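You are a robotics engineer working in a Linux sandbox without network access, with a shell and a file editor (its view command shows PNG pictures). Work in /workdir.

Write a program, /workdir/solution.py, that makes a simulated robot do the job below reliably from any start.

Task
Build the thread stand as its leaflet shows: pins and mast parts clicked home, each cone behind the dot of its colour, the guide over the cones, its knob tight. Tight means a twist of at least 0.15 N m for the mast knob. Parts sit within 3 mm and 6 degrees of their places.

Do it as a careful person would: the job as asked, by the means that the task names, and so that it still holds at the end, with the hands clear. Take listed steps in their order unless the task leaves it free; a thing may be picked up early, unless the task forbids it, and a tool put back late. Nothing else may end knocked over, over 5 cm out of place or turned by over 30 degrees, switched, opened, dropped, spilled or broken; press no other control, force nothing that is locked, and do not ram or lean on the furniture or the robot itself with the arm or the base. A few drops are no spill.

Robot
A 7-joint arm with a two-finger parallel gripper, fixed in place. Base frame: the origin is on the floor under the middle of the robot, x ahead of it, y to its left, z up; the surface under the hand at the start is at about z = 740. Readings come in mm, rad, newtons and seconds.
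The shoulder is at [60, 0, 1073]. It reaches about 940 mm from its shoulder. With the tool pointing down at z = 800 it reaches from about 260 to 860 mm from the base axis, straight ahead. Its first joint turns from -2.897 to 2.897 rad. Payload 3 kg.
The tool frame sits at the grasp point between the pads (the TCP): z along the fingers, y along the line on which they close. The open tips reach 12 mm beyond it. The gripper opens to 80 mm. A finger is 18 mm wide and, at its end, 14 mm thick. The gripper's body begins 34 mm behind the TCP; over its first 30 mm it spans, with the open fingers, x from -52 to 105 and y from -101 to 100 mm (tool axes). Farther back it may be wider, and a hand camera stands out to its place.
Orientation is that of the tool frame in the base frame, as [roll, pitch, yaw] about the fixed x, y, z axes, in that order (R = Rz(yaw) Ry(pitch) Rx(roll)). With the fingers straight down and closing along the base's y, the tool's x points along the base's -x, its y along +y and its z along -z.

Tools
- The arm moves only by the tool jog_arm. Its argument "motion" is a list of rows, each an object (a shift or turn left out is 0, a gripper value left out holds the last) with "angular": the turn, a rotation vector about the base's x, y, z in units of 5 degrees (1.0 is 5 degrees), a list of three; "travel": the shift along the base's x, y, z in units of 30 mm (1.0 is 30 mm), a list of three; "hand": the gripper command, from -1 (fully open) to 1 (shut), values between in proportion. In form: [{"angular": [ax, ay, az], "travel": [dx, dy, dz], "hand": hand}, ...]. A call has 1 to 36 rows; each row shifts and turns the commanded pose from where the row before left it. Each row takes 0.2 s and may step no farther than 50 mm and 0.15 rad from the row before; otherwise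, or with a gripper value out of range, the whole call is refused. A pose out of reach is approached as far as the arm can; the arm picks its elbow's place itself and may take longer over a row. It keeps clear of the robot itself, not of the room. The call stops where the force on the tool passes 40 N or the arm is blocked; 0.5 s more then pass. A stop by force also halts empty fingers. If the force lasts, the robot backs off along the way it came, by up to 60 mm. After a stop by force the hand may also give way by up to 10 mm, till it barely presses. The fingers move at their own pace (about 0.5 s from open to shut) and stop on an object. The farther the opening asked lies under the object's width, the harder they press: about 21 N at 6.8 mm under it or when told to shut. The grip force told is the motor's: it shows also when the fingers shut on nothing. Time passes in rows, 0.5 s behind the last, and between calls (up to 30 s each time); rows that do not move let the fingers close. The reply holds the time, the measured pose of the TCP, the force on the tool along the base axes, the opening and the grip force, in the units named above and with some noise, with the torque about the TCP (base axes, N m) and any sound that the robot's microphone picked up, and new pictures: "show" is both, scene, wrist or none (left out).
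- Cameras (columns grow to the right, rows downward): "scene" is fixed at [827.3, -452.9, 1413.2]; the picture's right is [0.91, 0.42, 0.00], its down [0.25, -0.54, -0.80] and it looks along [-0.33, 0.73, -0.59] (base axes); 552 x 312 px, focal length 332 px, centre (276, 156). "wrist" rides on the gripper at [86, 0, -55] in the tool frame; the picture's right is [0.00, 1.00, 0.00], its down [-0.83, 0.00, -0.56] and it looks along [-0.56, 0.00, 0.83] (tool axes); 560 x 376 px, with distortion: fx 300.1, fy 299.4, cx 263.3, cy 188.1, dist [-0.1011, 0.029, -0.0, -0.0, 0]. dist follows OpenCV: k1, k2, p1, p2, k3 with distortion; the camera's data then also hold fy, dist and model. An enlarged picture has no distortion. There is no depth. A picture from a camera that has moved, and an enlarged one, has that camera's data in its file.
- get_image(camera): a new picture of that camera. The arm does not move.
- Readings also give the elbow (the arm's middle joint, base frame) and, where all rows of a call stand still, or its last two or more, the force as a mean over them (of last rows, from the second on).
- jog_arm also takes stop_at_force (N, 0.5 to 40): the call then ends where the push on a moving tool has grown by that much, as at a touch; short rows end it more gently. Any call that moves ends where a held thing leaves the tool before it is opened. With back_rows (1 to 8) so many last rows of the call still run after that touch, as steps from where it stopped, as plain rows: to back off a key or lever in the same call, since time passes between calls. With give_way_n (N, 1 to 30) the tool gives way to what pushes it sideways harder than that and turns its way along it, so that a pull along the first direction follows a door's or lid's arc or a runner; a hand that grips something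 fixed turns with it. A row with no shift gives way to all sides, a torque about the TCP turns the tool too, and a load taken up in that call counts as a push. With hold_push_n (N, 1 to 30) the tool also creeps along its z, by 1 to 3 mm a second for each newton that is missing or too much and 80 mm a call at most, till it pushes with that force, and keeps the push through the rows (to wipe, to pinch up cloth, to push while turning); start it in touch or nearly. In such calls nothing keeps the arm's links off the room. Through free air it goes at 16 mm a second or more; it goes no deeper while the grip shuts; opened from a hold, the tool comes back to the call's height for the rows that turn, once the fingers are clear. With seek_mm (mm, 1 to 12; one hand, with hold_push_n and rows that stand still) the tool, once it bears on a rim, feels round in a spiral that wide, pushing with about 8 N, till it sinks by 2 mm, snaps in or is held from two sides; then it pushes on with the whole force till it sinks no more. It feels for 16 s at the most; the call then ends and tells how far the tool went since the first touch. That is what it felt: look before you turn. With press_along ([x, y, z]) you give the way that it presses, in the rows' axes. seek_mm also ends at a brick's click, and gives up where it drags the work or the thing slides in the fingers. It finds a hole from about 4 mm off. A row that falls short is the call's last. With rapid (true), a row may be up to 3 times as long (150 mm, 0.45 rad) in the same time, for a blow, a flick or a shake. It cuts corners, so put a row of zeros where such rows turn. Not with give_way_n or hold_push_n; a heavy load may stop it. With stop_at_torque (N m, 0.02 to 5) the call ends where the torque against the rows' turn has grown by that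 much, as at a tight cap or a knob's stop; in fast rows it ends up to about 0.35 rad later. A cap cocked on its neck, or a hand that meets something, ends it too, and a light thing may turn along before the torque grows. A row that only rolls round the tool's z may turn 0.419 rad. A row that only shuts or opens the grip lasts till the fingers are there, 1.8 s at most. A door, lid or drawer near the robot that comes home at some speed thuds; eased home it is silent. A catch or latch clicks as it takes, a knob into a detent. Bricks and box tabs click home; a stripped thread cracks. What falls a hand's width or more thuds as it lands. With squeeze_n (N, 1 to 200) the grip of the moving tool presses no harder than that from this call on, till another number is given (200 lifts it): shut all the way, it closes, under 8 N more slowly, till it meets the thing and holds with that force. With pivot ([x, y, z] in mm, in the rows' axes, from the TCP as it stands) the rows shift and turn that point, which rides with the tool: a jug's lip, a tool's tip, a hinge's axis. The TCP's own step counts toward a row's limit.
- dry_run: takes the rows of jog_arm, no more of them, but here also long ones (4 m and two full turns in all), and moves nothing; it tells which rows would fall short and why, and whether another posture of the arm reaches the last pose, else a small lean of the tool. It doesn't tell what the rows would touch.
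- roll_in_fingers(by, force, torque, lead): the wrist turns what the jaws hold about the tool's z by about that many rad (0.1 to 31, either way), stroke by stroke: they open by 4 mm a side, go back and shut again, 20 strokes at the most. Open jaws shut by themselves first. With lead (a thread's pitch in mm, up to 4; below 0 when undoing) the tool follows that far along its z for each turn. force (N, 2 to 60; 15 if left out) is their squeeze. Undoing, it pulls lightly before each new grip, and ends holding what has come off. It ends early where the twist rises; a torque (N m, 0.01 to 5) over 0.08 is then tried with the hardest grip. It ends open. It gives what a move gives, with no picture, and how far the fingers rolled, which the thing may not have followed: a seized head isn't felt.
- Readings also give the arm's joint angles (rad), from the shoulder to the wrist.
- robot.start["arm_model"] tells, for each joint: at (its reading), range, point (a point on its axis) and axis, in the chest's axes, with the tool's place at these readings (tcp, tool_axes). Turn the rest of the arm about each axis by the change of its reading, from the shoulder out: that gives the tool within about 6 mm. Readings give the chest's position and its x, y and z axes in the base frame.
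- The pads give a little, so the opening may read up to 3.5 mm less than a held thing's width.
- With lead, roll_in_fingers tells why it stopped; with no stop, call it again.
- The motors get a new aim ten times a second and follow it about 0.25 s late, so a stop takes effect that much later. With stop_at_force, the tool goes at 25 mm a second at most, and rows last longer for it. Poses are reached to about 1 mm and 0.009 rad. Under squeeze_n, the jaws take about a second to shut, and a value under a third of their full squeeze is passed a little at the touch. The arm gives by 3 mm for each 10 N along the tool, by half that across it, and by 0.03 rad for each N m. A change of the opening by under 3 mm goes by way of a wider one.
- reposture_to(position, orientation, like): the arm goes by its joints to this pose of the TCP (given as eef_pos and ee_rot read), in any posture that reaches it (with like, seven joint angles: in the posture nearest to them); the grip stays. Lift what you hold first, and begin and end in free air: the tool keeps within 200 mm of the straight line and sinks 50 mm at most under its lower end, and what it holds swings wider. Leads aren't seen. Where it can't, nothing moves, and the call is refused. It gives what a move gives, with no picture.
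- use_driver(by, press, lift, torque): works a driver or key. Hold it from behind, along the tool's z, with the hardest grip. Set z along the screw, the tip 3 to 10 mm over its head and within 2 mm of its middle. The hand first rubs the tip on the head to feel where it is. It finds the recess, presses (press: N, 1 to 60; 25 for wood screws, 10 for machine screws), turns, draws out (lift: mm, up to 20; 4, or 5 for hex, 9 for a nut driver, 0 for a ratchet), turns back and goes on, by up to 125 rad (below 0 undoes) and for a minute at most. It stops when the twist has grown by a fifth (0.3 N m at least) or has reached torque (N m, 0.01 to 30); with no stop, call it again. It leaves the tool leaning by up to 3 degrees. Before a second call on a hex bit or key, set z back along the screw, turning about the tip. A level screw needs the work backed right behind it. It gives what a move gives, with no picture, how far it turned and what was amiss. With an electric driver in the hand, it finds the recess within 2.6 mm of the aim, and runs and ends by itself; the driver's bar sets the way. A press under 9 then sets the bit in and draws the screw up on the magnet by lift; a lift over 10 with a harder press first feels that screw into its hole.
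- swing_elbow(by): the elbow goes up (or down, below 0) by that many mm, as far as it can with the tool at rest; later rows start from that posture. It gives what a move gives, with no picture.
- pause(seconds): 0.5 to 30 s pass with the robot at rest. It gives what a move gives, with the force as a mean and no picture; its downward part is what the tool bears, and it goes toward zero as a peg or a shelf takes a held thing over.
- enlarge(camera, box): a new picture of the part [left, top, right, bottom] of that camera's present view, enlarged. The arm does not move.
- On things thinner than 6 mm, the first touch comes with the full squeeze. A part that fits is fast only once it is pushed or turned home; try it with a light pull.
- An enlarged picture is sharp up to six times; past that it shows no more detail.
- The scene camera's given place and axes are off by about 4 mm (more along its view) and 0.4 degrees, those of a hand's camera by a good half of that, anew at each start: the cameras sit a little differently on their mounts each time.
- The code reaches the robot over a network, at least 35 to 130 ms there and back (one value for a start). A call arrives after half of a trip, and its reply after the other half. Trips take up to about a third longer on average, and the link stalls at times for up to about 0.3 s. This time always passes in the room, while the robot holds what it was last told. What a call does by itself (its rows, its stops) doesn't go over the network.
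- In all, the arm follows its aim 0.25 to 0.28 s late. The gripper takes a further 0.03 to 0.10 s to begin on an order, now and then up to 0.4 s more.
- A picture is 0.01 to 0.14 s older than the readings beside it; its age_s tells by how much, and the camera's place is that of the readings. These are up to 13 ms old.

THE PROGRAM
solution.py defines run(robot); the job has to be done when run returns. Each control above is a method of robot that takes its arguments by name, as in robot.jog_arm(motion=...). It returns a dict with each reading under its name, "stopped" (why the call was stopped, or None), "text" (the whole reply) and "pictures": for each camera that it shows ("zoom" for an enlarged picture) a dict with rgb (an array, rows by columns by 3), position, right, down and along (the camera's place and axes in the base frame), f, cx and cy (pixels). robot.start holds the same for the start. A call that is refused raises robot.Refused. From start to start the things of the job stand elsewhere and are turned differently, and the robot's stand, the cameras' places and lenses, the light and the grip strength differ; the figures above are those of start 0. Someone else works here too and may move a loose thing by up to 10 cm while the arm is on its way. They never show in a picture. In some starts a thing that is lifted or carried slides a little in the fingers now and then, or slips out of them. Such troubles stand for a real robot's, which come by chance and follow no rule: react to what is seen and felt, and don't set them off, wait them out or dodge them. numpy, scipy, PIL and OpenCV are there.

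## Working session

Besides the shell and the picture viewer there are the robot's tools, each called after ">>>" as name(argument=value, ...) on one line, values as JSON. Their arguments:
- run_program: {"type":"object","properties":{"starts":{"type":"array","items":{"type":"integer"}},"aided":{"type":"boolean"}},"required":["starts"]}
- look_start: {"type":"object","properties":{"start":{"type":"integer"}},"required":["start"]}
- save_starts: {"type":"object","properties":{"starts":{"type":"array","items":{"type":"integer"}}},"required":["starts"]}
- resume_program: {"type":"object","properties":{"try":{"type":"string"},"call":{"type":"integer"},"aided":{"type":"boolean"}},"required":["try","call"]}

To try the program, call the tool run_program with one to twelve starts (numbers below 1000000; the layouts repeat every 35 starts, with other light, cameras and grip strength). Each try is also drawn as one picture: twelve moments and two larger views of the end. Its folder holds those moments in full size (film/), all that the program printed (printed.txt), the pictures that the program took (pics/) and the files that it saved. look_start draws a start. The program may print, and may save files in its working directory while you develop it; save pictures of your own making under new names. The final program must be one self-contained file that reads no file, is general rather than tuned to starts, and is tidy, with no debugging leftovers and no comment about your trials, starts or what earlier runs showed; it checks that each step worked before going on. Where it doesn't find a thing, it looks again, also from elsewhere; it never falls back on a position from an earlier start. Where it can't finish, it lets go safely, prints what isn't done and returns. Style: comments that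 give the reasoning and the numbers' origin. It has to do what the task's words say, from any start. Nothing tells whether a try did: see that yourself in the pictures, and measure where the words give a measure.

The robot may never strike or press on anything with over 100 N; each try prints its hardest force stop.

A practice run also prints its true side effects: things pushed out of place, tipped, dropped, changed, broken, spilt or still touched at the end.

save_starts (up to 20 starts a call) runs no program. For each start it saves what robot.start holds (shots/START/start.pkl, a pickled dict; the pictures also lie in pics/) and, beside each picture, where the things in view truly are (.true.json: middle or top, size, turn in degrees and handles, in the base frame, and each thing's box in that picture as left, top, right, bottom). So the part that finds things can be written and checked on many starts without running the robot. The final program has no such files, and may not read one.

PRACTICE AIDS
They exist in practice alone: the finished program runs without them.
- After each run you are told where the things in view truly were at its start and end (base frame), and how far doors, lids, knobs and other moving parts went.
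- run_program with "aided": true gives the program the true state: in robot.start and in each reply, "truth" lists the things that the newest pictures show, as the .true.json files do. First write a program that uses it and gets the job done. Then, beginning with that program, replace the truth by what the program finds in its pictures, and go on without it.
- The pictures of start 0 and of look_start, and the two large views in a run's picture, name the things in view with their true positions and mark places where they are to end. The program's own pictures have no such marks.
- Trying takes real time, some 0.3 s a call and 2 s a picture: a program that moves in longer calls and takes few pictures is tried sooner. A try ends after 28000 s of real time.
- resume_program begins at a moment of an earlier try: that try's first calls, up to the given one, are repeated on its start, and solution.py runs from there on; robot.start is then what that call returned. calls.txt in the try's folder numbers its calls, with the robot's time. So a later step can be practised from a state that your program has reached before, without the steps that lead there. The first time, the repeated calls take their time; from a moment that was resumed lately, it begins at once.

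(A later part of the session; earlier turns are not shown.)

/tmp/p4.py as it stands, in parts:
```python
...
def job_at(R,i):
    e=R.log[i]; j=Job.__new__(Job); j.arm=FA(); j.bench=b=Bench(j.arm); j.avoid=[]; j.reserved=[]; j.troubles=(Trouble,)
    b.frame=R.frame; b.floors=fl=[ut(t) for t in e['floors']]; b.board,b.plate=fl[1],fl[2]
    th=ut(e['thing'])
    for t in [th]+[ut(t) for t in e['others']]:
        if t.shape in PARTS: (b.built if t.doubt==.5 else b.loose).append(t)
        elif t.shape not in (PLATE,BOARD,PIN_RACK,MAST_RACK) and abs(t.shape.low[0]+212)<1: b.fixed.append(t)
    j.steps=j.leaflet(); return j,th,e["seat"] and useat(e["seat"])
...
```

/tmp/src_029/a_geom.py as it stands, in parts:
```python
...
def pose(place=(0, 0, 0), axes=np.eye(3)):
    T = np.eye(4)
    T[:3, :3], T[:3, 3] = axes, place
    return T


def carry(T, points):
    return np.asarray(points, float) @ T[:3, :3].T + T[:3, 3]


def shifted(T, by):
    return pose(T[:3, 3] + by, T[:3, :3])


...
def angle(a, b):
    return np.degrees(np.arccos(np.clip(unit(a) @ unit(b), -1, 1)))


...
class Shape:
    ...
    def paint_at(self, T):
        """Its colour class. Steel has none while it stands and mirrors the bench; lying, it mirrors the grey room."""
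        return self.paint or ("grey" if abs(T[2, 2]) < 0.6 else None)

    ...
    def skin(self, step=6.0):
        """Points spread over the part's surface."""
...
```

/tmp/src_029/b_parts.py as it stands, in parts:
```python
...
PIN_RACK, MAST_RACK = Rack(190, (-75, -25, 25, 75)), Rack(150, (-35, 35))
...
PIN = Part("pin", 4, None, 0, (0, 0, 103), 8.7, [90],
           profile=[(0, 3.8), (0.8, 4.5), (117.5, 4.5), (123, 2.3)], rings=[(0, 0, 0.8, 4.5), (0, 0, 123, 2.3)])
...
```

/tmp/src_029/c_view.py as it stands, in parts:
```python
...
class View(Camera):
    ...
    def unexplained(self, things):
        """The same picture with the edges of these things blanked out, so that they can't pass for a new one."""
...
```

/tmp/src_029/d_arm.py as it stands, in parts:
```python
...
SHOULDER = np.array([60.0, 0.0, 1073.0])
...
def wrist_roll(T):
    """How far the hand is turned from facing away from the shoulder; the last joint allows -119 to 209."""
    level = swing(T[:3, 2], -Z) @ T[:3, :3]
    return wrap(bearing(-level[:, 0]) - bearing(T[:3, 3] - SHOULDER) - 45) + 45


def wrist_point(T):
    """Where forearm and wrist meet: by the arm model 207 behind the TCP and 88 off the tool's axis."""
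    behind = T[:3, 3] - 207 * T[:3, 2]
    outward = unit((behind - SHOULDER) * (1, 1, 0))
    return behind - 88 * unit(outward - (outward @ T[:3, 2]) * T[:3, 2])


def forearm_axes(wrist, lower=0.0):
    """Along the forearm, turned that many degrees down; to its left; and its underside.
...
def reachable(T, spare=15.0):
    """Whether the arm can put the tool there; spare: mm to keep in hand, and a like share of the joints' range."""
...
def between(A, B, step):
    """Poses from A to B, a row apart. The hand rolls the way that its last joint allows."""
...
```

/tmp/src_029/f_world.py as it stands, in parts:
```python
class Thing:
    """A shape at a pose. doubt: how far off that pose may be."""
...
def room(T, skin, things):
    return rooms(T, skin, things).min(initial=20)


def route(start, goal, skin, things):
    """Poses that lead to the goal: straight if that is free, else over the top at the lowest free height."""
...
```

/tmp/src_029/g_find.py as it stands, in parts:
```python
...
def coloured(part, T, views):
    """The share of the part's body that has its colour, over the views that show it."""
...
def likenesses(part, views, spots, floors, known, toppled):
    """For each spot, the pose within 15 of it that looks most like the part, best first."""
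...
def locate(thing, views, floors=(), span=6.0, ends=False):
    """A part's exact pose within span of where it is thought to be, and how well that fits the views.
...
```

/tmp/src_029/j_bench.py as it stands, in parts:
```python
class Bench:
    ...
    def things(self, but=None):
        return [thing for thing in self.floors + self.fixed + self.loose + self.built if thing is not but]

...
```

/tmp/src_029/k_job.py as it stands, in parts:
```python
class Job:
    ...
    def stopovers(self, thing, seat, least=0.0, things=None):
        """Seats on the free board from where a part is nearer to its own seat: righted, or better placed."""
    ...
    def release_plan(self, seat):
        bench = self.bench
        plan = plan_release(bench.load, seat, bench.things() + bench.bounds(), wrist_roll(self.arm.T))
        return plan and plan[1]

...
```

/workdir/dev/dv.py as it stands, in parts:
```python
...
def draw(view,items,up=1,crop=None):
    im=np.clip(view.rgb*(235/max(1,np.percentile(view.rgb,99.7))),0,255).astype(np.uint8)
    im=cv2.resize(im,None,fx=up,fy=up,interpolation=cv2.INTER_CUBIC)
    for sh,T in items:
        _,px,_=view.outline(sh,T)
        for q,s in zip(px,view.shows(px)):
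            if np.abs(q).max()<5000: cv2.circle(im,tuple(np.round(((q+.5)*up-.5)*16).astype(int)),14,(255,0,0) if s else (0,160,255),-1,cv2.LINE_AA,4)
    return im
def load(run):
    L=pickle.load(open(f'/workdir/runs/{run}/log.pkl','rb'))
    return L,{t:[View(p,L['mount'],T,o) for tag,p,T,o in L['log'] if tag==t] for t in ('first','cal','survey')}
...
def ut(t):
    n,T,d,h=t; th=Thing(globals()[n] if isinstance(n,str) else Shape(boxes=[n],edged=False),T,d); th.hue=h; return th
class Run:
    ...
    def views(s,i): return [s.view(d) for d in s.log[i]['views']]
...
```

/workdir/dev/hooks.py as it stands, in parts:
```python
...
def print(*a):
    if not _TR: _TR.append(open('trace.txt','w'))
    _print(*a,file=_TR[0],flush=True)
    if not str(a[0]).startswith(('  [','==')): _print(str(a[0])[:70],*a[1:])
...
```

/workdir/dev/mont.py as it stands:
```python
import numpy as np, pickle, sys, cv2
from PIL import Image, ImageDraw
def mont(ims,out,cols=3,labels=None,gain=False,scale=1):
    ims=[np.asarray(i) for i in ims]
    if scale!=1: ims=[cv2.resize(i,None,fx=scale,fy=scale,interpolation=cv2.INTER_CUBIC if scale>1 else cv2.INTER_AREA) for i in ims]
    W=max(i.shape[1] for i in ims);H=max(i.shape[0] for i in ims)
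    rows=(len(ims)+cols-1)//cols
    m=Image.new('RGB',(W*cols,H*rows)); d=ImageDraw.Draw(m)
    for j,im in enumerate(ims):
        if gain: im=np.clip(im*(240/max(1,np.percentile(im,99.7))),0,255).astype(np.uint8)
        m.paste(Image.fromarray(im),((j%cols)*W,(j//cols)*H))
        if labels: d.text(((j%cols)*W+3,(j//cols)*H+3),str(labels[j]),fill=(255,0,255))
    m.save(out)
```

View /workdir/pics/a.png

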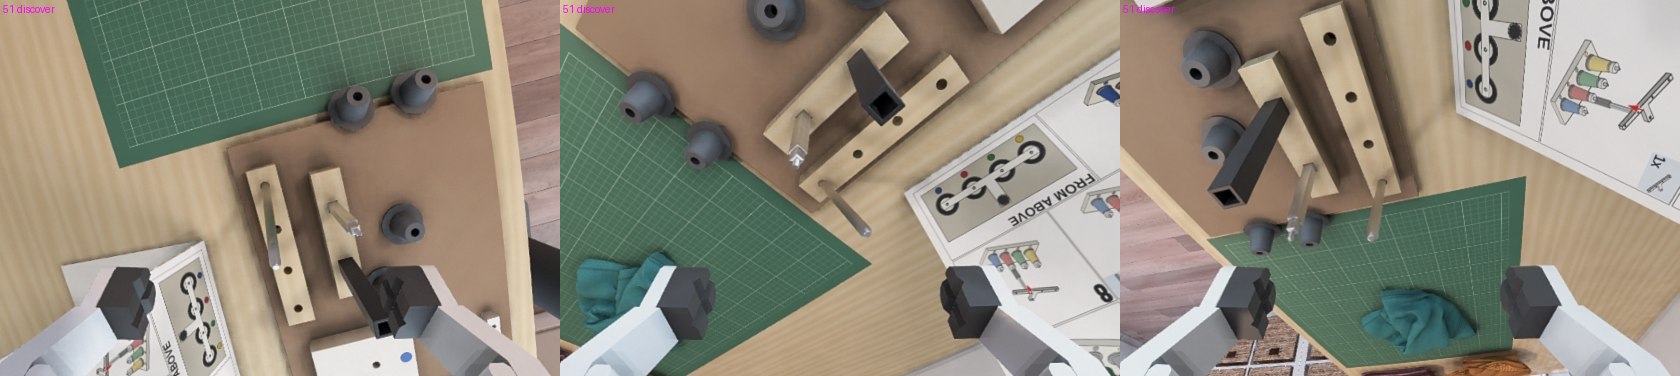

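```bash
cd /workdir; cat > /tmp/q3.py <<'E'
exec(open('/workdir/dev/dv.py').read())
R=Run('030_start22')
e=R.log[51]; V=R.views(51); fl=[ut(t) for t in e['floors']]; kn=[ut(t) for t in e['known']]
T=R.log[48]['T']
for dz in (0,5,10,15,21):
    th=Thing(PIN,shifted(T,dz*Z),2)
    print(dz,[round(locate(th,[v],fl)[1],2) for v in V],locate(th,V,fl,span=4)[1], locate(th,V,fl,span=4)[0][:3,3]-T[:3,3])
VU=[v.unexplained([t for t in kn[1:]]) for v in V]
th=Thing(PIN,T,2)
print('unexpl',[round(locate(th,[v],fl)[1],2) for v in VU],locate(th,VU,fl,span=4)[1])
for t in likenesses(PIN,VU,e['spots'],fl[:3],kn,False)[:8]: print(t.T[:3,3]-T[:3,3])
print(len(fl),[f.shape is PIN_RACK for f in fl], coloured(PIN,T,V), PIN.paint, PIN.paint_at(T))
mont([draw(v,[(PIN,T)],1) for v in V],'/workdir/pics/a.png',3)
E
OMP_NUM_THREADS=1 python3 /tmp/q3.py; cat src/c_view.py | sed -n 1,273p
```

```text
0 [np.float64(0.66), np.float64(0.14), np.float64(0.36)] 0.2229271273507174 [-1.31  0.01 -0.  ]
5 [np.float64(0.66), np.float64(0.19), np.float64(0.16)] 0.20829555779516443 [-0.76 -0.54  5.  ]
10 [np.float64(0.63), np.float64(0.16), np.float64(0.2)] 0.23753038500942253 [-1.01 -0.43 10.  ]
15 [np.float64(0.65), np.float64(0.18), np.float64(0.39)] 0.23172959356547604 [ 0.07 -1.92 15.  ]
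21 [np.float64(0.5), np.float64(0.18), np.float64(0.21)] 0.2318628490006914 [-0.83 -0.64 21.  ]
unexpl [np.float64(0.65), np.float64(0.14), np.float64(0.19)] 0.2355991625114805
[-21.4   25.95   0.1 ]
[-18.08  22.84   0.1 ]
[ 63.12 132.56  -8.66]
[ 36.01 117.24  -8.66]
[ 32.91 113.91  -8.66]
[-154.14  -20.24    0.1 ]
[-5.76  4.74  0.1 ]
[-118.25   28.51    0.1 ]
5 [False, False, False, True, False] 1.0 None None
# Brightness and two hue channels; hue counts double, since shadows leave it alone.
CONTRAST = np.float32([[1 / 3, 1.4, -0.8], [1 / 3, 0, 1.6], [1 / 3, -1.4, -0.8]])


class Camera:
    """A picture's camera. mount: the correction of its place and its turn, in its own axes."""

    def __init__(self, picture, mount):
        self.picture = picture
        self.size = np.array(picture["rgb"].shape[1::-1])
        # The given centre counts from a pixel's corner, OpenCV from its middle.
        self.centre = np.array([picture["cx"], picture["cy"]]) - 0.5
        self.focal = np.array([picture["f"], picture.get("fy", picture["f"])])
        self.k1, self.k2 = picture.get("dist", (0, 0))[:2]
        u, _, v = np.linalg.svd(np.array([picture["right"], picture["down"], picture["along"]], float).T)
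        self.given_axes = u @ v
        self.remount(mount)

    def remount(self, mount):
        self.eye = np.array(self.picture["position"]) + self.given_axes @ mount[:3]
        self.axes = self.given_axes @ Rotation.from_rotvec(mount[3:6]).as_matrix()

    def project(self, points):
        q = (np.asarray(points, float) - self.eye) @ self.axes
        xy = q[..., :2] / np.maximum(q[..., 2:], 1)
        rr = np.minimum(xy[..., :1] ** 2 + xy[..., 1:] ** 2, 2)
        return xy * (1 + self.k1 * rr + self.k2 * rr * rr) * self.focal + self.centre

    def ray(self, pixels):
        xy = bent = (np.asarray(pixels, float) - self.centre) / self.focal
        for _ in range(8):
            rr = (xy * xy).sum(-1, keepdims=True)
            xy = bent / (1 + self.k1 * rr + self.k2 * rr * rr)
        return np.concatenate([xy, np.ones_like(xy[..., :1])], -1) @ self.axes.T

    def on_level(self, pixels, z):
        way = self.ray(pixels)
        return self.eye + way * (z - self.eye[2]) / np.minimum(way[..., 2:], -1e-3)

    def scale(self, point):
        """Pixels for each mm at this point."""
        return self.focal[0] / max((point - self.eye) @ self.axes[:, 2], 1)


def packed(image):
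    """In hundredths, as short integers, since a search holds many pictures at once. View.sample unpacks them."""
    return np.rint(100 * image).astype(np.int16)


class View(Camera):
    """A picture taken with the tool at a known pose, so that the fingers can be left out of it."""

    def __init__(self, picture, mount, tool=None, opening=80.0):
        super().__init__(picture, mount)
        self.rgb = np.asarray(picture["rgb"])
        self.clear = np.ones(self.rgb.shape[:2], np.uint8)
        if tool is not None:
            for low, high in finger_boxes(opening):
                corners = carry(tool, lattice(*zip(np.subtract(low, 0.8), np.add(high, 0.8))))
                cv2.fillConvexPoly(self.clear, cv2.convexHull(self.project(corners).astype(np.int32)), 0)
        self.white = None    # the plate's colour in this camera
        self.leeway = 0.0    # by how much the colour classes are widened
        self.screen = []     # things that may hide what is looked for
        self._fields = {}    # images made from it, packed

    def within(self, frame):
        """The same picture, with its camera given in another frame and nothing in the way."""
        view = copy.copy(self)
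        view.eye, view.axes = (self.eye - frame[:3, 3]) @ frame[:3, :3], frame[:3, :3].T @ self.axes
        view.screen = []
        return view

    def unexplained(self, things):
        """The same picture with the edges of these things blanked out, so that they can't pass for a new one."""
        view = copy.copy(self)
        marks = np.zeros_like(self.clear)
        for thing in things:
            pixels = self.outline(Shape(thing.shape.profile, thing.shape.boxes), thing.T)[1].round().astype(int)
            marks[tuple(pixels[((pixels >= 0) & (pixels < self.size)).all(1)].T[::-1])] = 1
        view.clear, view._fields = self.clear & ~cv2.dilate(marks, np.ones((4, 4), np.uint8)), {}
        return view

    def plan_view(self, corner, size):
        """The picture laid onto a level square from that corner, a pixel to the mm, and where it is valid."""
        row = corner + np.outer(np.arange(size), Y)
        pixels = np.array([self.project(row + x * X) for x in range(size)], np.float32)
        return self.sample(self.rgb, pixels).astype(np.float32), self.shows(pixels)

    @staticmethod
    def sample(image, pixels):
        flat = np.asarray(pixels, np.float32).reshape(-1, 2)
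        count = len(flat)
        # remap takes maps of under 32767 a side only.
        grid = np.concatenate([flat, np.zeros((-count % 1024 + 1024 * (count == 0), 2), np.float32)])
        values = cv2.remap(image, grid.reshape(-1, 1024, 2), None, cv2.INTER_LINEAR)
        values = values.reshape((-1,) + image.shape[2:])[:count].reshape(np.shape(pixels)[:-1] + image.shape[2:])
        return values * np.float32(0.01) if image.dtype == np.int16 else values

    def shows(self, pixels):
        return self.sample(self.clear, pixels) > 0

    def blurred(self, blur):
        """Edges count by their ratio, the same in light and shade; the offset keeps grain down."""
        return cv2.GaussianBlur(self.rgb + np.float32(4 + 0.2 * self.rgb.mean()), (0, 0), blur)

    def smooth(self, blur):
        if ("smooth", blur) not in self._fields:
            self._fields["smooth", blur] = packed(self.blurred(blur))
        return self._fields["smooth", blur]

    def tone(self, colours):
        """Against the plate's white, as logarithms: brightness, red over blue, green over both."""
        r, g, b = np.moveaxis(np.log((colours + 3.0) / (self.white + 3.0)), -1, 0)
        return (r + g + b) / 3, r - b, 2 * g - r - b

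    def paint(self, name):
        """How well each pixel fits a colour class, 0 to 1.

        The limits lie between the parts and what is around them: wood and board are redder
        than white by 0.17 to 0.45, the mat is greener by 0.5, and thread is off by 0.8 or more.
        """
        if name not in self._fields:
            light, red, green = self.tone(cv2.GaussianBlur(self.rgb.astype(np.float32), (0, 0), 0.8))
            if name == "thread":
                margins = [(np.hypot(red, green) - 0.68) / 2]
            elif name == "brown":
                margins = [0.3 * red - green - 0.055, red - 0.12]
            elif name == "wood":
                margins = [0.055 - 0.3 * red + green, red - 0.12, (light + 0.7) / 2]
            elif name == "grey":
                margins = [0.14 - red, red + 0.3, 0.2 - np.abs(green)]
            elif name == "white":
                margins = [(light + 0.6) / 2, np.interp(light, (-0.5, -0.1), (0.15, 0.1)) - red, red + 0.3,
                           0.2 - np.abs(green)]
            else:
                margins = [(-0.45 - light) / 2, np.interp(light, (-1.6, -1.1), (0.32, 0.14)) - red, red + 0.45,
                           0.22 - np.abs(green)]
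            fit = 0.5 + (np.min(margins, 0) + self.leeway) / 0.08
            self._fields[name] = packed(np.clip(fit, 0, 1) * self.clear)
        return self._fields[name]

    def edge_field(self, blur):
        """Edge strength (0 to 1) times the edge's doubled direction, smeared by blur pixels."""
        blur = float(np.clip(round(blur * 2) / 2, 0.7, 12))
        if ("edges", blur) not in self._fields:
            fine = max(0.7, blur / 2)
            image = np.log(self.blurred(fine)) @ CONTRAST
            gx, gy = (cv2.Sobel(image, cv2.CV_32F, *way, scale=fine * 2.5 / 8) for way in ((1, 0), (0, 1)))
            field = np.dstack([(gx * gx - gy * gy).sum(2), 2 * (gx * gy).sum(2)])
            field /= np.linalg.norm(field, axis=2, keepdims=True) + 0.1 ** 2
            self._fields["edges", blur] = packed(cv2.GaussianBlur(field * self.clear[..., None], (0, 0), blur * 0.8))
        return self._fields["edges", blur]

    def outline(self, shape, T):
        """The shape's visible edge points, their pixels and the edges' normals in the picture."""
        points, ways = shape.edges(carry(np.linalg.inv(T), self.eye))
        pixels = self.project(carry(T, points))
        along = self.project(carry(T, points + 0.2 * ways)) - pixels
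        keep = np.linalg.norm(along, axis=1) > 0.03 * self.scale(carry(T, shape.middle))
        return points[keep], pixels[keep], unit(along[keep])[:, ::-1] * (1, -1)

    def match(self, shape, T, reach):
        """For each edge point, the nearest strong edge in the picture within reach mm across it."""
        points, pixels, normals = self.outline(shape, T)
        keep = self.shows(pixels) & ~hidden(carry(T, points), self.eye, self.screen)
        points, pixels, normals = points[keep], pixels[keep], normals[keep]
        scale = self.scale(carry(T, shape.middle))
        blur = 0.7 if scale < 4 else 1.2
        span = max(reach * scale, 2.0)
        offsets = np.arange(-np.ceil(span * 2) - 2, np.ceil(span * 2) + 3) / 2
        line = pixels[:, None] + offsets[:, None] * normals[:, None]
        beside = normals[:, None, ::-1] * (1, -1) * max(1.0, 0.4 * scale)
        values = sum(self.sample(self.smooth(blur), line + k * beside) for k in (-1, 0, 1))
        # One divisor for each line: a logarithm would shift a blurred edge to its dark side.
        values = values / (values.mean(1, keepdims=True) + 1) @ CONTRAST
        rise = np.linalg.norm(values[:, 2:] - values[:, :-2], axis=2) * 2.5 * blur * self.shows(line[:, 1:-1])
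        left, mid, right = rise[:, :-2], rise[:, 1:-1], rise[:, 2:]
        worth = np.where((mid >= left) & (mid > right), np.sqrt(mid) * np.exp(-(offsets[2:-2] / span) ** 2), 0)
        at = np.arange(len(points)), worth.argmax(1)
        between = (left - right)[at] / np.minimum(2 * (left - 2 * mid + right)[at], -1e-6)
        found = pixels + (offsets[2:-2][at[1]] + np.clip(between, -0.5, 0.5) / 2)[:, None] * normals
        strength = np.where(worth[at] > 0, mid[at] ** 2 / (mid[at] ** 2 + 0.05 ** 2), 0)
        return points, found, normals, strength


def nudged(T, change, about):
    """The pose shifted by change[:3] and turned by change[3:] about the part's point `about`."""
    R = Rotation.from_rotvec(change[3:]).as_matrix()
    pivot = carry(T, about)
    return pose(pivot + change[:3] + R @ (T[:3, 3] - pivot), R @ T[:3, :3])


def refine(shape, T, views, slack, reach=(3, 2, 1.2, 0.7, 0.5), expected=None, about=None):
    """Fit a pose to the edges in the views; give it and the share of its edges that were found.

    slack: how far the pose may plausibly be from the expected one, in mm along and degrees about
    the base axes. It decides only what the pictures leave open, such as the range of a thin pin.
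    """
    about = shape.middle if about is None else about
    expected = T if expected is None else expected
    slack = np.r_[slack[:3], np.radians(slack[3:])]
    quality = 0.0
    for span in reach:
        matches = [(view, *view.match(shape, T, span)) for view in views]
        matches = [m for m in matches if len(m[1]) > 5]
        if not matches:
            return T, 0.0
        scales = np.concatenate([np.full(len(m[1]), m[0].scale(carry(T, shape.middle))) for m in matches])
        strength = np.concatenate([m[4] for m in matches])

        def misfit(U):
            return np.concatenate([((view.project(carry(U, points)) - found) * normals).sum(1)
                                   for view, points, found, normals, _ in matches]) / scales

        tolerance = np.maximum(0.4 * span, 0.5 / scales)
        for _ in range(3):
            error = misfit(T)
            slope = np.stack([(misfit(nudged(T, 1e-3 * e, about)) - error) / 1e-3 for e in np.eye(6)], 1)
            # All the edges together count as one measurement good to 0.03 mm.
            weight = strength / (1 + (error / tolerance) ** 2) ** 2 / len(error) / 0.03 ** 2
            off = np.r_[carry(T, about) - carry(expected, about),
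                        Rotation.from_matrix(T[:3, :3] @ expected[:3, :3].T).as_rotvec()]
            normal = slope.T @ (weight[:, None] * slope) + np.diag(slack ** -2.0)
            T = nudged(T, -np.linalg.solve(normal, slope.T @ (weight * error) + off / slack ** 2), about)
        # A handful of points fits anything.
        quality = np.sum(strength / (1 + (misfit(T) / np.maximum(0.35, 0.6 / scales)) ** 4)) / (len(strength) + 6)
    return T, quality


def scores(shape, T, shifts, views, blur):
    """How well a pose fits the views at each shift: by its edges, and its colour if any. -1 if that rules it out."""
    fill, paint = 1.0, shape.paint_at(T)
    if paint:
        cores = [view.project(carry(T, shape.core) + shifts[:, None]) for view in views]
        fill = (sum(view.sample(view.paint(paint), core).mean(1) for view, core in zip(views, cores))
                / np.maximum(sum(view.shows(core).mean(1) for view, core in zip(views, cores)), 0.3))
        if fill.max() < 0.4:
            return -np.ones(len(shifts))
    edges, seen = np.zeros((2, len(shifts)))
    for view in views:
        points, _, normals = view.outline(shape, T)
        if len(points):
            every = len(points) // 70 + 1
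            pixels = view.project(carry(T, points[::every]) + shifts[:, None])
            shown = view.shows(pixels).mean(1)
            if shown.any():
                nx, ny = normals[::every].T
                field = view.sample(view.edge_field(blur * view.scale(carry(T, shape.middle))), pixels)
                edges += np.einsum("spk,pk->s", field, np.c_[nx * nx - ny * ny, 2 * nx * ny]) / len(nx)
                seen += shown
    # What two views agree on counts for more than what one shows.
    return fill * edges / (seen + 0.4)


def search(shape, poses, shifts, views, blur=1.5, keep=4, floors=(), peaks=1):
    """The best few of all poses times all shifts, as (score, pose).

    With floors, each of these is first set down on what lies under it. peaks: how many places a pose may win.
    """
    ranked = []
    for T in poses:
        if floors:
            hull = carry(T, shape.hull) + shifts[:, None]
            shifts = shifts + Z * (ground(hull, floors) - hull[..., 2]).max(1, keepdims=True)
        score = np.concatenate([scores(shape, T, batch, views, blur) for batch in batches(shifts)])
        for _ in range(peaks):
            if score.max() > -1:
                best = shifts[score.argmax()]
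                ranked.append((score.max(), shifted(T, best)))
                score[np.linalg.norm(shifts - best, axis=1) < 2.5] = -1
    return sorted(ranked, key=lambda item: -item[0])[:keep]
```

View /workdir/pics/a.png

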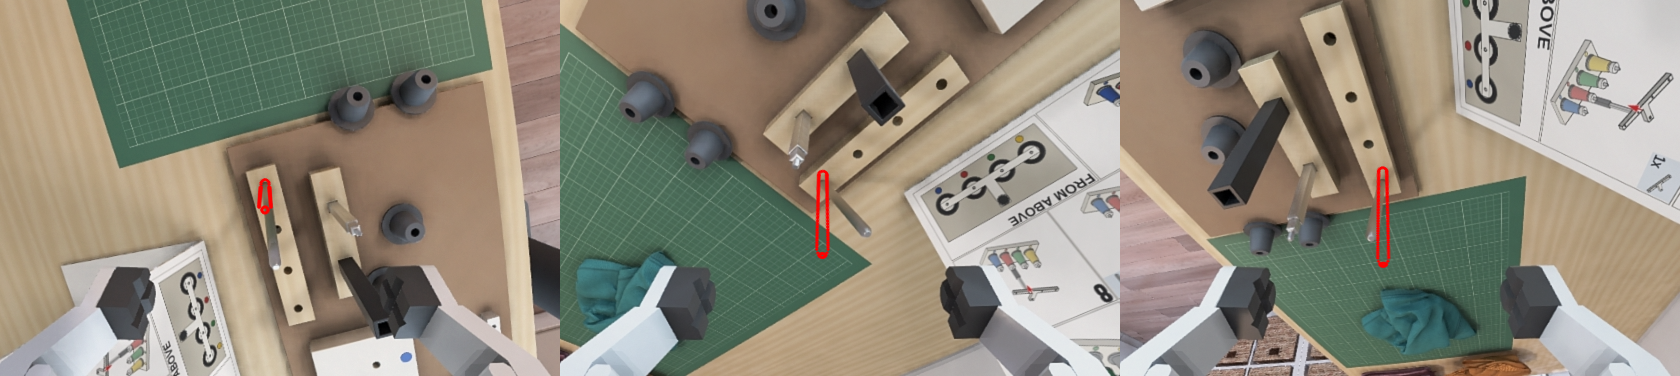

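```bash
cd /workdir; for f in runs/02[3-9]_start*/trace.txt; do if grep -q "DEV DROP" $f; then continue; fi; grep -H -B6 -A8 -E "left the (tool|fingers)" $f | grep -E "left the|held [0-9]|discover|^[^ ]*==" | sed 's/runs\///; s/\/trace.txt//' | cut -c1-210; done | sed 's/the commanded pose is now the measured one//' | head -90
```

```text
024_start11-  [127 179s] held 35 q81/84 foot [ -0.7  -0.9 106.6] d [-0.6 -1.2  3.6] turn 0.3 w0.0 TRUE [ 1.1 -0.8 36.1] 0 -101.0 y-106
024_start11:pin: it has left the fingers
024_start11-  [139 195s] discover 36 pin True 1/1 [(301, 72, 35, 0)] [65, 57, 39, 39] 34s
024_start11-  [155 243s] held 43 q80/80 foot [ -0.9   0.3 103.3] d [-1.1  0.2  0.2] turn 0.6 w8.2 TRUE [ 0.9 -0.8 -0.3] 0 -100.0 y-100
024_start14-  [176 243s] held 50 q71/78 foot [  1.    0.2 101.6] d [ 0.4  0.5 -1.1] turn 0.2 w8.4
024_start14:  [177 243s] ! jog_arm stopped in row 8: the held thing left the tool;   at [603.5 252.  930.5] F [-0.9  2.9  2.2] w 0.0 
024_start14:pin: stopped in row 8: the held thing left the tool; 
024_start14-  [190 262s] discover 51 pin True 1/1 [(247, 229, -26, 90)] [56, 30, 29, 24] 51s
024_start14:  [348 548s] ! jog_arm stopped in row 5: the held thing left the tool;   at [656.8  20.9 806.2] F [-0.5 -0.2  0.2] w 0.0 
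024_start14:cone holder: stopped in row 5: the held thing left the tool; 
024_start14-  [360 566s] discover 135 cone holder True 1/1 [(423, -88, -9, 10)] [54, 54, 27, 24] 13s
024_start14:  [537 817s] ! jog_arm stopped in row 5: the held thing left the tool;   at [296.2 589.4 838.2] F [-0.5  0.5 -1. ] w 0.1 
024_start14:cone: stopped in row 5: the held thing left the tool; 
024_start14-  [549 840s] discover 192 cone True 1/1 [(-234, 59, 15, 0)] [56, 56, 30, 30] 12s
024_start14-  [573 880s] held 199 q73/79 foot [-0.7 -0.2 48.1] d [-0.1 -0.2  0.1] turn 0.2 w36.9 TRUE [0.5 0.7 1. ] 0 -47.0 y-68
024_start14:  [574 880s] ! jog_arm stopped in row 7: the held thing left the tool;   at [307.5 572.1 957.9] F [ 4.6 -1.2  2.8] w 0.1 
024_start14:cone: stopped in row 7: the held thing left the tool; 
024_start14-  [586 903s] discover 200 cone True 1/1 [(-264, -2, -3, 94)] [69, 37, 25, 22] 17s
024_start15-  [451 604s] held 123 q79/85 foot [ 0.2  1.1 47.8] d [ 0.1  0.8 -0.2] turn 0.4 w37.6 TRUE [-0.4 -0.6  0.2] 0 143.0 y-23
024_start15:  [452 604s] ! jog_arm stopped in row 11: the held thing left the tool;  heard: thud at [553.5 409.7 955.8] F [ 2.9 -4.1  0.2] w 0.1 
024_start15:cone: stopped in row 11: the held thing left the tool; 
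024_start15-  [464 623s] discover 124 cone True 1/1 [(-235, 42, 11, 0)] [79, 79, 35, 35] 17s
024_start15-  [482 660s] held 131 q27/32 NONE w32.1 TRUE [ 1.2  0.5 26. ] 0 144.0 y-57
024_start16-  [182 256s] held 60 q86/86 foot [ -0.5  -0.1 102.6] d [0.1 0.3 0.3] turn 0.1 w8.3
024_start16:  [183 256s] ! jog_arm stopped in row 7: the held thing left the tool;   at [ 565.3 -488.5  934.8] F [2.5 0.1 2.6] w 0.1 
024_start16:pin: stopped in row 7: the held thing left the tool; 
024_start16-  [195 273s] discover 61 pin True 1/1 [(311, 72, -5, 90)] [70, 56, 55, 54] 56s
024_start17:  [362 478s] ! jog_arm stopped in row 1: the held thing left the tool;   at [598.9 142.8 815.4] F [-0.1 -1.1  0.2] w 0.2 
024_start17:cone holder: it has left the fingers
024_start17-  [374 498s] discover 111 cone holder True 1/1 [(202, -146, -5, 0)] [64, 64, 23, 20] 20s
024_start17-  [394 535s] held 118 q49/60 foot [-0.3  0.7 21.3] d [-0.   0.3 -0.3] turn 0.1 w30.6 TRUE [ 1.  -0.6  0.2] 0 -65.0 y-91
024_start18:  [331 460s] ! jog_arm stopped in row 4: the held thing left the tool;   at [541.5 108.5 836.4] F [ 0.8 -0.5 -0.1] w 0.0 
024_start18:cone: stopped in row 4: the held thing left the tool; 
024_start18-  [343 483s] discover 101 cone True 1/1 [(-236, -26, 17, 0)] [62, 62, 31, 31] 27s
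024_start18-  [363 523s] held 108 q73/77 foot [-0.1  0.4 48. ] d [-0.1  0.6  0.2] turn 0.2 w37.4 TRUE [-0.1 -0.3 -0.6] 0 -93.0 y-81
027_start26-  [282 412s] held 95 q52/67 foot [ 0.2  0.4 21.5] d [-0.   0.2 -0.3] turn 0.1 w29.1
027_start26:  [283 412s] ! jog_arm stopped in row 15: the held thing left the tool;  heard: thud at [461.9 317.3 930.4] F [-2.3  3.2 -0.4] w 0.2 
027_start26:cone holder: stopped in row 15: the held thing left the tool; 
027_start26-  [295 436s] discover 96 cone holder True 1/1 [(170, -54, -6, 0)] [66, 66, 39, 36] 16s
029_start28-  [58 97s] held 13 q68/77 foot [ -0.2   0.2 123.8] d [-0.  -0.5 21.1] turn 0.2 w0.1
029_start28:pin: it has left the fingers
029_start28-  [70 112s] discover 14 pin True 1/1 [(200, 74, 44, 0)] [67, 54, 45, 34] 39s
029_start28-  [84 161s] held 21 q74/79 foot [ -0.3   0.6 103. ] d [-0.1  0.9 -0.3] turn 0.3 w8.4
029_start28-  [520 732s] held 182 q10/44 foot [ 0.4  0.6 80.4] d [ 0.1  0.5 32.9] turn 0.1 w0.0
029_start28:cone: it has left the fingers
029_start28-  [532 748s] discover 183 cone True 1/1 [(-330, -4, 19, 0)] [76, 76, 34, 34] 19s
029_start28-  [548 777s] held 190 q63/75 foot [ 0.7 -0.3 48.1] d [ 0.7 -0.3 -0.3] turn 0.9 w37.7
029_start32-  [583 753s] held 166 q39/54 foot [-0.4  0.4 13.3] d [-0.   0.5 -1.3] turn 0.4 w30.9
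029_start32:  [584 753s] ! jog_arm stopped in row 13: the held thing left the tool;  heard: thud at [328.8 474.7 922.5] F [ 0.8 -1.4  0.8] w 0.2 
029_start32:cap: stopped in row 13: the held thing left the tool; 
029_start32-  [596 771s] discover 167 cap True 1/1 [(-300, -95, -16, 0)] [72, 72, 41, 40] 38s
029_start32-  [622 820s] held 174 q22/65 foot [-0.2  0.1 13.7] d [ 0.1  0.4 -1.1] turn 0.4 w30.1
```

```bash
cd /workdir; cat > /tmp/q4.py <<'E'
exec(open('/workdir/dev/dv.py').read())
R=Run('030_start30')
for j in R.joints:
    if 326<=j[0]<=345:
        T=pose(j[1],Rotation.from_euler('xyz',j[2]).as_matrix())
        w=wrist_point(T); ax=forearm_axes(w,12); _,left,under=ax@T[:3,2]
        print(j[0],np.array(j[1]),np.degrees(j[3]).round(),[reachable(T,s) for s in (-10,0,3,5,15)],'dist %.0f under %.2f left %.2f roll %.0f'%(math.dist(w,SHOULDER),under,left,wrist_roll(T)),'%.0f'%math.degrees(math.atan2(-ax[0] @ T[:3, 1], -ax[0] @ T[:3, 0])))
E
OMP_NUM_THREADS=1 python3 /tmp/q4.py; grep -vE "target|discover [0-4] " runs/030_start27/trace.txt | cut -c1-170 | grep -v " plan " | tail -42 | head -24
```

```text
327 [ 389.9 -194.2  795.7] [ -0.  17. -31. 147.  42.  39.  21.] [True, True, True, True, True] dist 348 under 0.48 left 0.25 roll -60 -26
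328 [ 389.8 -194.2  795.9] [ -0.  17. -31. 147.  42.  39.  21.] [True, True, True, True, True] dist 347 under 0.48 left 0.25 roll -60 -26
329 [ 389.8 -194.2  795.9] [ -0.  17. -31. 147.  42.  39.  21.] [True, True, True, True, True] dist 347 under 0.48 left 0.25 roll -60 -26
330 [ 389.8 -183.   766.3] [ -2.  22. -27. 146.  50.  36.  16.] [True, True, True, True, True] dist 347 under 0.40 left 0.25 roll -61 -20
331 [ 389.8 -183.   766.5] [ -2.  22. -27. 146.  50.  36.  16.] [True, True, True, True, True] dist 347 under 0.40 left 0.25 roll -61 -20
332 [ 390.  -183.1  764.1] [ -2.  22. -26. 146.  50.  36.  15.] [True, True, True, True, True] dist 347 under 0.39 left 0.26 roll -61 -20
333 [ 390.3 -183.2  764. ] [ -2.  22. -26. 146.  50.  36.  15.] [True, True, True, True, True] dist 347 under 0.39 left 0.25 roll -61 -20
334 [ 389.9 -183.2  802.9] [  1.  15. -31. 149.  41.  38.  22.] [True, True, True, True, True] dist 339 under 0.48 left 0.25 roll -60 -26
335 [ 390.  -183.4  802.8] [  1.  15. -31. 149.  41.  38.  22.] [True, True, True, True, True] dist 339 under 0.48 left 0.25 roll -60 -26
337 [ 390.  -183.4  802.8] [  1.  15. -31. 149.  41.  38.  22.] [True, True, True, True, True] dist 339 under 0.48 left 0.25 roll -60 -26
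338 [ 389.6 -183.4  838.6] [  2.   7. -34. 151.  32.  40.  30.] [True, True, True, True, True] dist 335 under 0.56 left 0.25 roll -60 -30
339 [ 389.7 -183.6  838.8] [  2.   7. -34. 151.  32.  40.  30.] [True, True, True, True, True] dist 335 under 0.56 left 0.25 roll -60 -30
340 [ 389.9 -182.7  874. ] [  2.  -1. -36. 151.  23.  44.  37.] [True, True, True, True, True] dist 334 under 0.64 left 0.25 roll -61 -34
341 [ 389.9 -182.8  873.8] [  2.  -1. -36. 151.  23.  44.  37.] [True, True, True, True, True] dist 334 under 0.64 left 0.25 roll -61 -34
342 [ 390.1 -183.8  908.6] [  1.  -7. -36. 151.  16.  48.  44.] [True, True, True, True, True] dist 338 under 0.71 left 0.25 roll -61 -37
343 [ 390.2 -183.8  908.5] [  1.  -7. -36. 151.  16.  48.  43.] [True, True, True, True, True] dist 338 under 0.71 left 0.25 roll -61 -37
344 [ 390.3 -183.4  943.7] [ -1. -13. -34. 150.  11.  53.  48.] [True, True, True, True, True] dist 345 under 0.78 left 0.25 roll -61 -39
345 [ 390.3 -183.3  943.5] [ -1. -13. -34. 150.  11.  53.  48.] [True, True, True, True, True] dist 345 under 0.78 left 0.25 roll -61 -39
  File "solution.py", line 2418, in _b
    for k in ONLY: self.fit(self.steps[k])
                   ~~~~~~~~^^^^^^^^^^^^^^^
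  File "solution.py", line 2384, in _f
                                                                                                                                                                          
  File "solution.py", line 2114, in fit
    if not self.persist(step.part, attempt, 14):
           ~~~~~~~~~~~~^^^^^^^^^^^^^^^^^^^^^^^^
  File "solution.py", line 2073, in persist
    if attempt():
       ~~~~~~~^^
  File "solution.py", line 2094, in attempt
    thing, seat, grasp = self.choose(step)
                         ~~~~~~~~~~~^^^^^^
  File "solution.py", line 1758, in choose
    bench.inspect(thing)
    ~~~~~~~~~~~~~^^^^^^^
  File "solution.py", line 1521, in inspect
    self.go_see(carry(thing.T, thing.shape.core), 270, 64, [thing.middle - view.eye for view in views])
    ~~~~~~~~~~~^^^^^^^^^^^^^^^^^^^^^^^^^^^^^^^^^^^^^^^^^^^^^^^^^^^^^^^^^^^^^^^^^^^^^^^^^^^^^^^^^^^^^^^^
  File "solution.py", line 1488, in go_see
    return self.travel(T, opening)
           ~~~~~~~~~~~^^^^^^^^^^^^
```

```bash
cd /workdir; cat > /tmp/q5.py <<'E'
exec(open('/tmp/p4.py').read().split('def one')[0])
R=Run('030_start30')
j,th,seat=job_at(R,133)
e=R.log[132]; j.arm.T=e['tool']; j.arm.opening=8; b=j.bench
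b.loose=[t for t in b.loose if t is not th]
b.load=Thing(PIN,e['T'])
step=j.steps[3]
n=0
for stop in j.stopovers(Thing(PIN,j.arm.T@b.load.T),step.seat):
    end=j.release_plan(stop)
    print(carry(np.linalg.inv(R.frame),stop.T[:3,3]),angle(stop.T[:3,2],Z),end is not None)
    if end is not None:
        g=shifted(end,35*Z); skin=b.skin(None); things=b.things()
        print(' goal',g[:3,3],'roll',wrist_roll(g),'tilt',angle(g[:3,2],-Z),[reachable(shifted(g,z*Z),3) for z in range(0,300,25)],room(g,skin,things),route(j.arm.T,g,skin,things) is not None)
        for z in (900,1000,1100,1200):
            A,B=[shifted(T,(z-T[2,3])*Z) for T in (j.arm.T,g)]
            print(z,''.join('.x'[not reachable(T,3)] for T in between(A,B,15)),[round(room(T,skin,things)) for T in between(A,B,15)][::3])
    n+=1
    if n>3: break
E
OMP_NUM_THREADS=1 python3 /tmp/q5.py; grep -vE "target|discover [0-4] " runs/030_start27/trace.txt | cut -c1-170 | grep -v " plan " | grep -B14 CRASH;  grep -vE "target|discover [0-4] " runs/024_start16/trace.txt | cut -c1-170 | grep -v " plan " | grep -A24 "discover 61"
```

```text
[360.49 -69.1  -19.63] 0.0013159754140035953 False
[180.49 -68.52 -19.56] 0.0013159754140035953 False
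[-139.58  -87.49  -19.45] 0.0013159754140035953 True
 goal [424.5  318.14 882.73] roll -86.16267336209708 tilt 70.02606181695094 [True, True, True, True, False, False, False, False, False, False, False, False] 20 False
900 ......xxxxxxxxxxxxxxxxxxxx........ [20, 20, 20, 20, 20, 20, 20, 20, 20, 20, 20, 20]
1000 .........xxxxxxxxxxxxxxxxxxxxxxxxx [20, 20, 20, 20, 20, 20, 20, 20, 20, 20, 20, 20]
1100 ...................xxxxxxxxxxxxxxx [20, 20, 20, 20, 20, 20, 20, 20, 20, 20, 20, 20]
1200 ......................xxxxxxxxxxxx [20, 20, 20, 20, 20, 20, 20, 20, 20, 20, 20, 20]
[ 258.79 -128.78  -15.1 ] 90.00089544305806 True
 goal [ 393.03 -187.29  799.93] roll -60.732437043227534 tilt 19.973566240603823 [True, True, True, True, True, True, True, True, True, True, True, True] 20 True
900 . [20]
1000 . [20]
1100 . [20]
1200 . [20]
  [328 761s] locate 160 PIN 1 q0.90 [229.6  54.5   2.9] d [-0.   0.1 -0.1] tilt 90.0 TRUE [0.1 0.6 1. ] 90 140.0 y-130
  [331 766s] locate 161 PIN 1 q0.60 [230.1  54.4   2.9] d [-0.  -0.6  0. ] tilt 90.0 TRUE [0.1 1.2 1. ] 90 140.0 y-130
  [331 766s] locate 162 PIN 2 q0.71 [229.7  54.4   2.9] d [-0.   0.5  0. ] tilt 90.0 TRUE [0.1 0.7 1. ] 90 140.0 y-130
  [331 766s] locate 163 PIN 2 q0.77 [229.9  54.3   3.3] d [-0.1 -0.2  0.3] tilt 89.9 TRUE [0.2 0.9 0.6] 90 140.0 y-130
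pin: none is found that can be taken
  [337 795s] locate 171 PIN 1 q0.62 [230.1  54.6   2.9] d [ 0.3 -0.3 -0.3] tilt 90.0 TRUE [-0.1  1.2  1. ] 90 140.0 y-130
  [340 800s] locate 172 PIN 1 q0.93 [229.6  54.7   2.9] d [ 0.1  0.5 -0. ] tilt 90.0 TRUE [-0.1  0.6  1. ] 90 140.0 y-130
  [340 800s] locate 173 PIN 2 q0.72 [229.7  54.6   2.9] d [-0.1 -0.1  0. ] tilt 90.0 TRUE [-0.   0.8  1. ] 90 140.0 y-130
  [340 800s] locate 174 PIN 2 q0.79 [229.8  54.6   3.2] d [-0.  -0.1  0.3] tilt 89.9 TRUE [-0.   0.9  0.6] 90 140.0 y-130
  [343 826s] locate 182 PIN 1 q0.92 [229.8  54.6   2.9] d [ 0.   0.  -0.3] tilt 90.0 TRUE [-0.   0.8  1. ] 90 140.0 y-130
  [346 832s] locate 183 PIN 1 q0.64 [229.8  54.5   2.9] d [-0.1 -0.   0. ] tilt 90.0 TRUE [-0.   0.9  1. ] 90 140.0 y-130
  [346 832s] locate 184 PIN 2 q0.80 [229.8  54.6   2.9] d [ 0.1  0.  -0. ] tilt 90.0 TRUE [-0.1  0.8  1. ] 90 140.0 y-130
  [346 832s] locate 185 PIN 2 q0.80 [229.7  54.6   2.8] d [ 0.   0.  -0.1] tilt 89.9 TRUE [-0.1  0.8  1. ] 90 140.0 y-130
pin: none is found that can be taken
CRASH Traceback (most recent call last):
  [195 273s] discover 61 pin True 1/1 [(311, 72, -5, 90)] [70, 56, 55, 54] 56s
  [198 306s] locate 62 PIN 1 q0.66 [245.9  79.6  -5.6] d [ 0.3  3.7 -0.2] tilt 90.0
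  [201 311s] locate 63 PIN 1 q0.96 [240.1  80.9  -5.4] d [1.4 5.8 0.2] tilt 81.4
  [201 311s] locate 64 PIN 2 q0.67 [236.2  81.   -6.4] d [ 0.1  3.9 -1. ] tilt 90.7
  [201 311s] locate 65 PIN 2 q0.73 [356.6  68.3  -8. ] d [ -12.9 -116.5   -2.5] tilt 89.3
  [204 314s] locate 68 PIN 1 q0.96 [354.3  65.1   9.6] d [-3.1  2.3 17.7] tilt 98.1
  [207 319s] locate 69 PIN 1 q0.80 [356.3  67.7  -6.5] d [  2.6  -2.  -16.2] tilt 88.6
  [207 319s] locate 70 PIN 2 q0.75 [356.6  68.5  -8.7] d [ 0.8 -0.3 -2.1] tilt 89.1
  [207 319s] locate 71 PIN 2 q0.75 [356.6  68.4  -8.3] d [-0.1 -0.1  0.4] tilt 89.6
  [210 323s] locate 74 PIN 1 q0.78 [356.4  67.2  -5.7] d [-1.2  0.3  2.6] tilt 90.0
  [213 328s] locate 75 PIN 1 q1.02 [356.2  67.7  -5.7] d [ 0.6  0.2 -0. ] tilt 90.0
  [213 328s] locate 76 PIN 2 q0.95 [356.3  67.4  -6.3] d [-0.3 -0.1 -0.6] tilt 90.0
  [213 328s] locate 77 PIN 2 q0.93 [356.3  67.5  -6.3] d [ 0. -0.  0.] tilt 90.0
pin: none is found that can be taken
  [219 343s] locate 93 PIN 1 q1.02 [356.1  67.8  -5.7] d [0.3 0.2 0.6] tilt 90.0
  [222 348s] locate 94 PIN 1 q0.77 [356.2  67.2  -5.7] d [-0.6 -0.1 -0. ] tilt 90.0
  [222 348s] locate 95 PIN 2 q0.93 [356.2  67.5  -6.4] d [ 0.3 -0.  -0.7] tilt 90.0
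  [222 348s] locate 96 PIN 2 q0.93 [356.2  67.5  -6.4] d [-0.  0. -0.] tilt 90.0
  [225 352s] locate 99 PIN 1 q0.77 [356.6  67.7  -6.4] d [ 0.2 -0.4 -0. ] tilt 89.4
  [228 357s] locate 100 PIN 1 q1.04 [356.   67.5  -5.7] d [-0.1  0.6  0.7] tilt 90.0
  [228 357s] locate 101 PIN 2 q0.88 [356.   67.5  -5.7] d [-0. -0. -0.] tilt 90.0
  [228 357s] locate 102 PIN 2 q0.88 [356.   67.5  -5.8] d [-0.  -0.  -0.1] tilt 90.0
pin: none is found that can be taken
  [234 374s] locate 118 PIN 1 q1.03 [355.9  67.7  -5.7] d [0.3 0.2 0.1] tilt 90.0
  [237 378s] locate 119 PIN 1 q0.59 [349.6  68.3  -5.7] d [0.6 6.2 0. ] tilt 90.0
```

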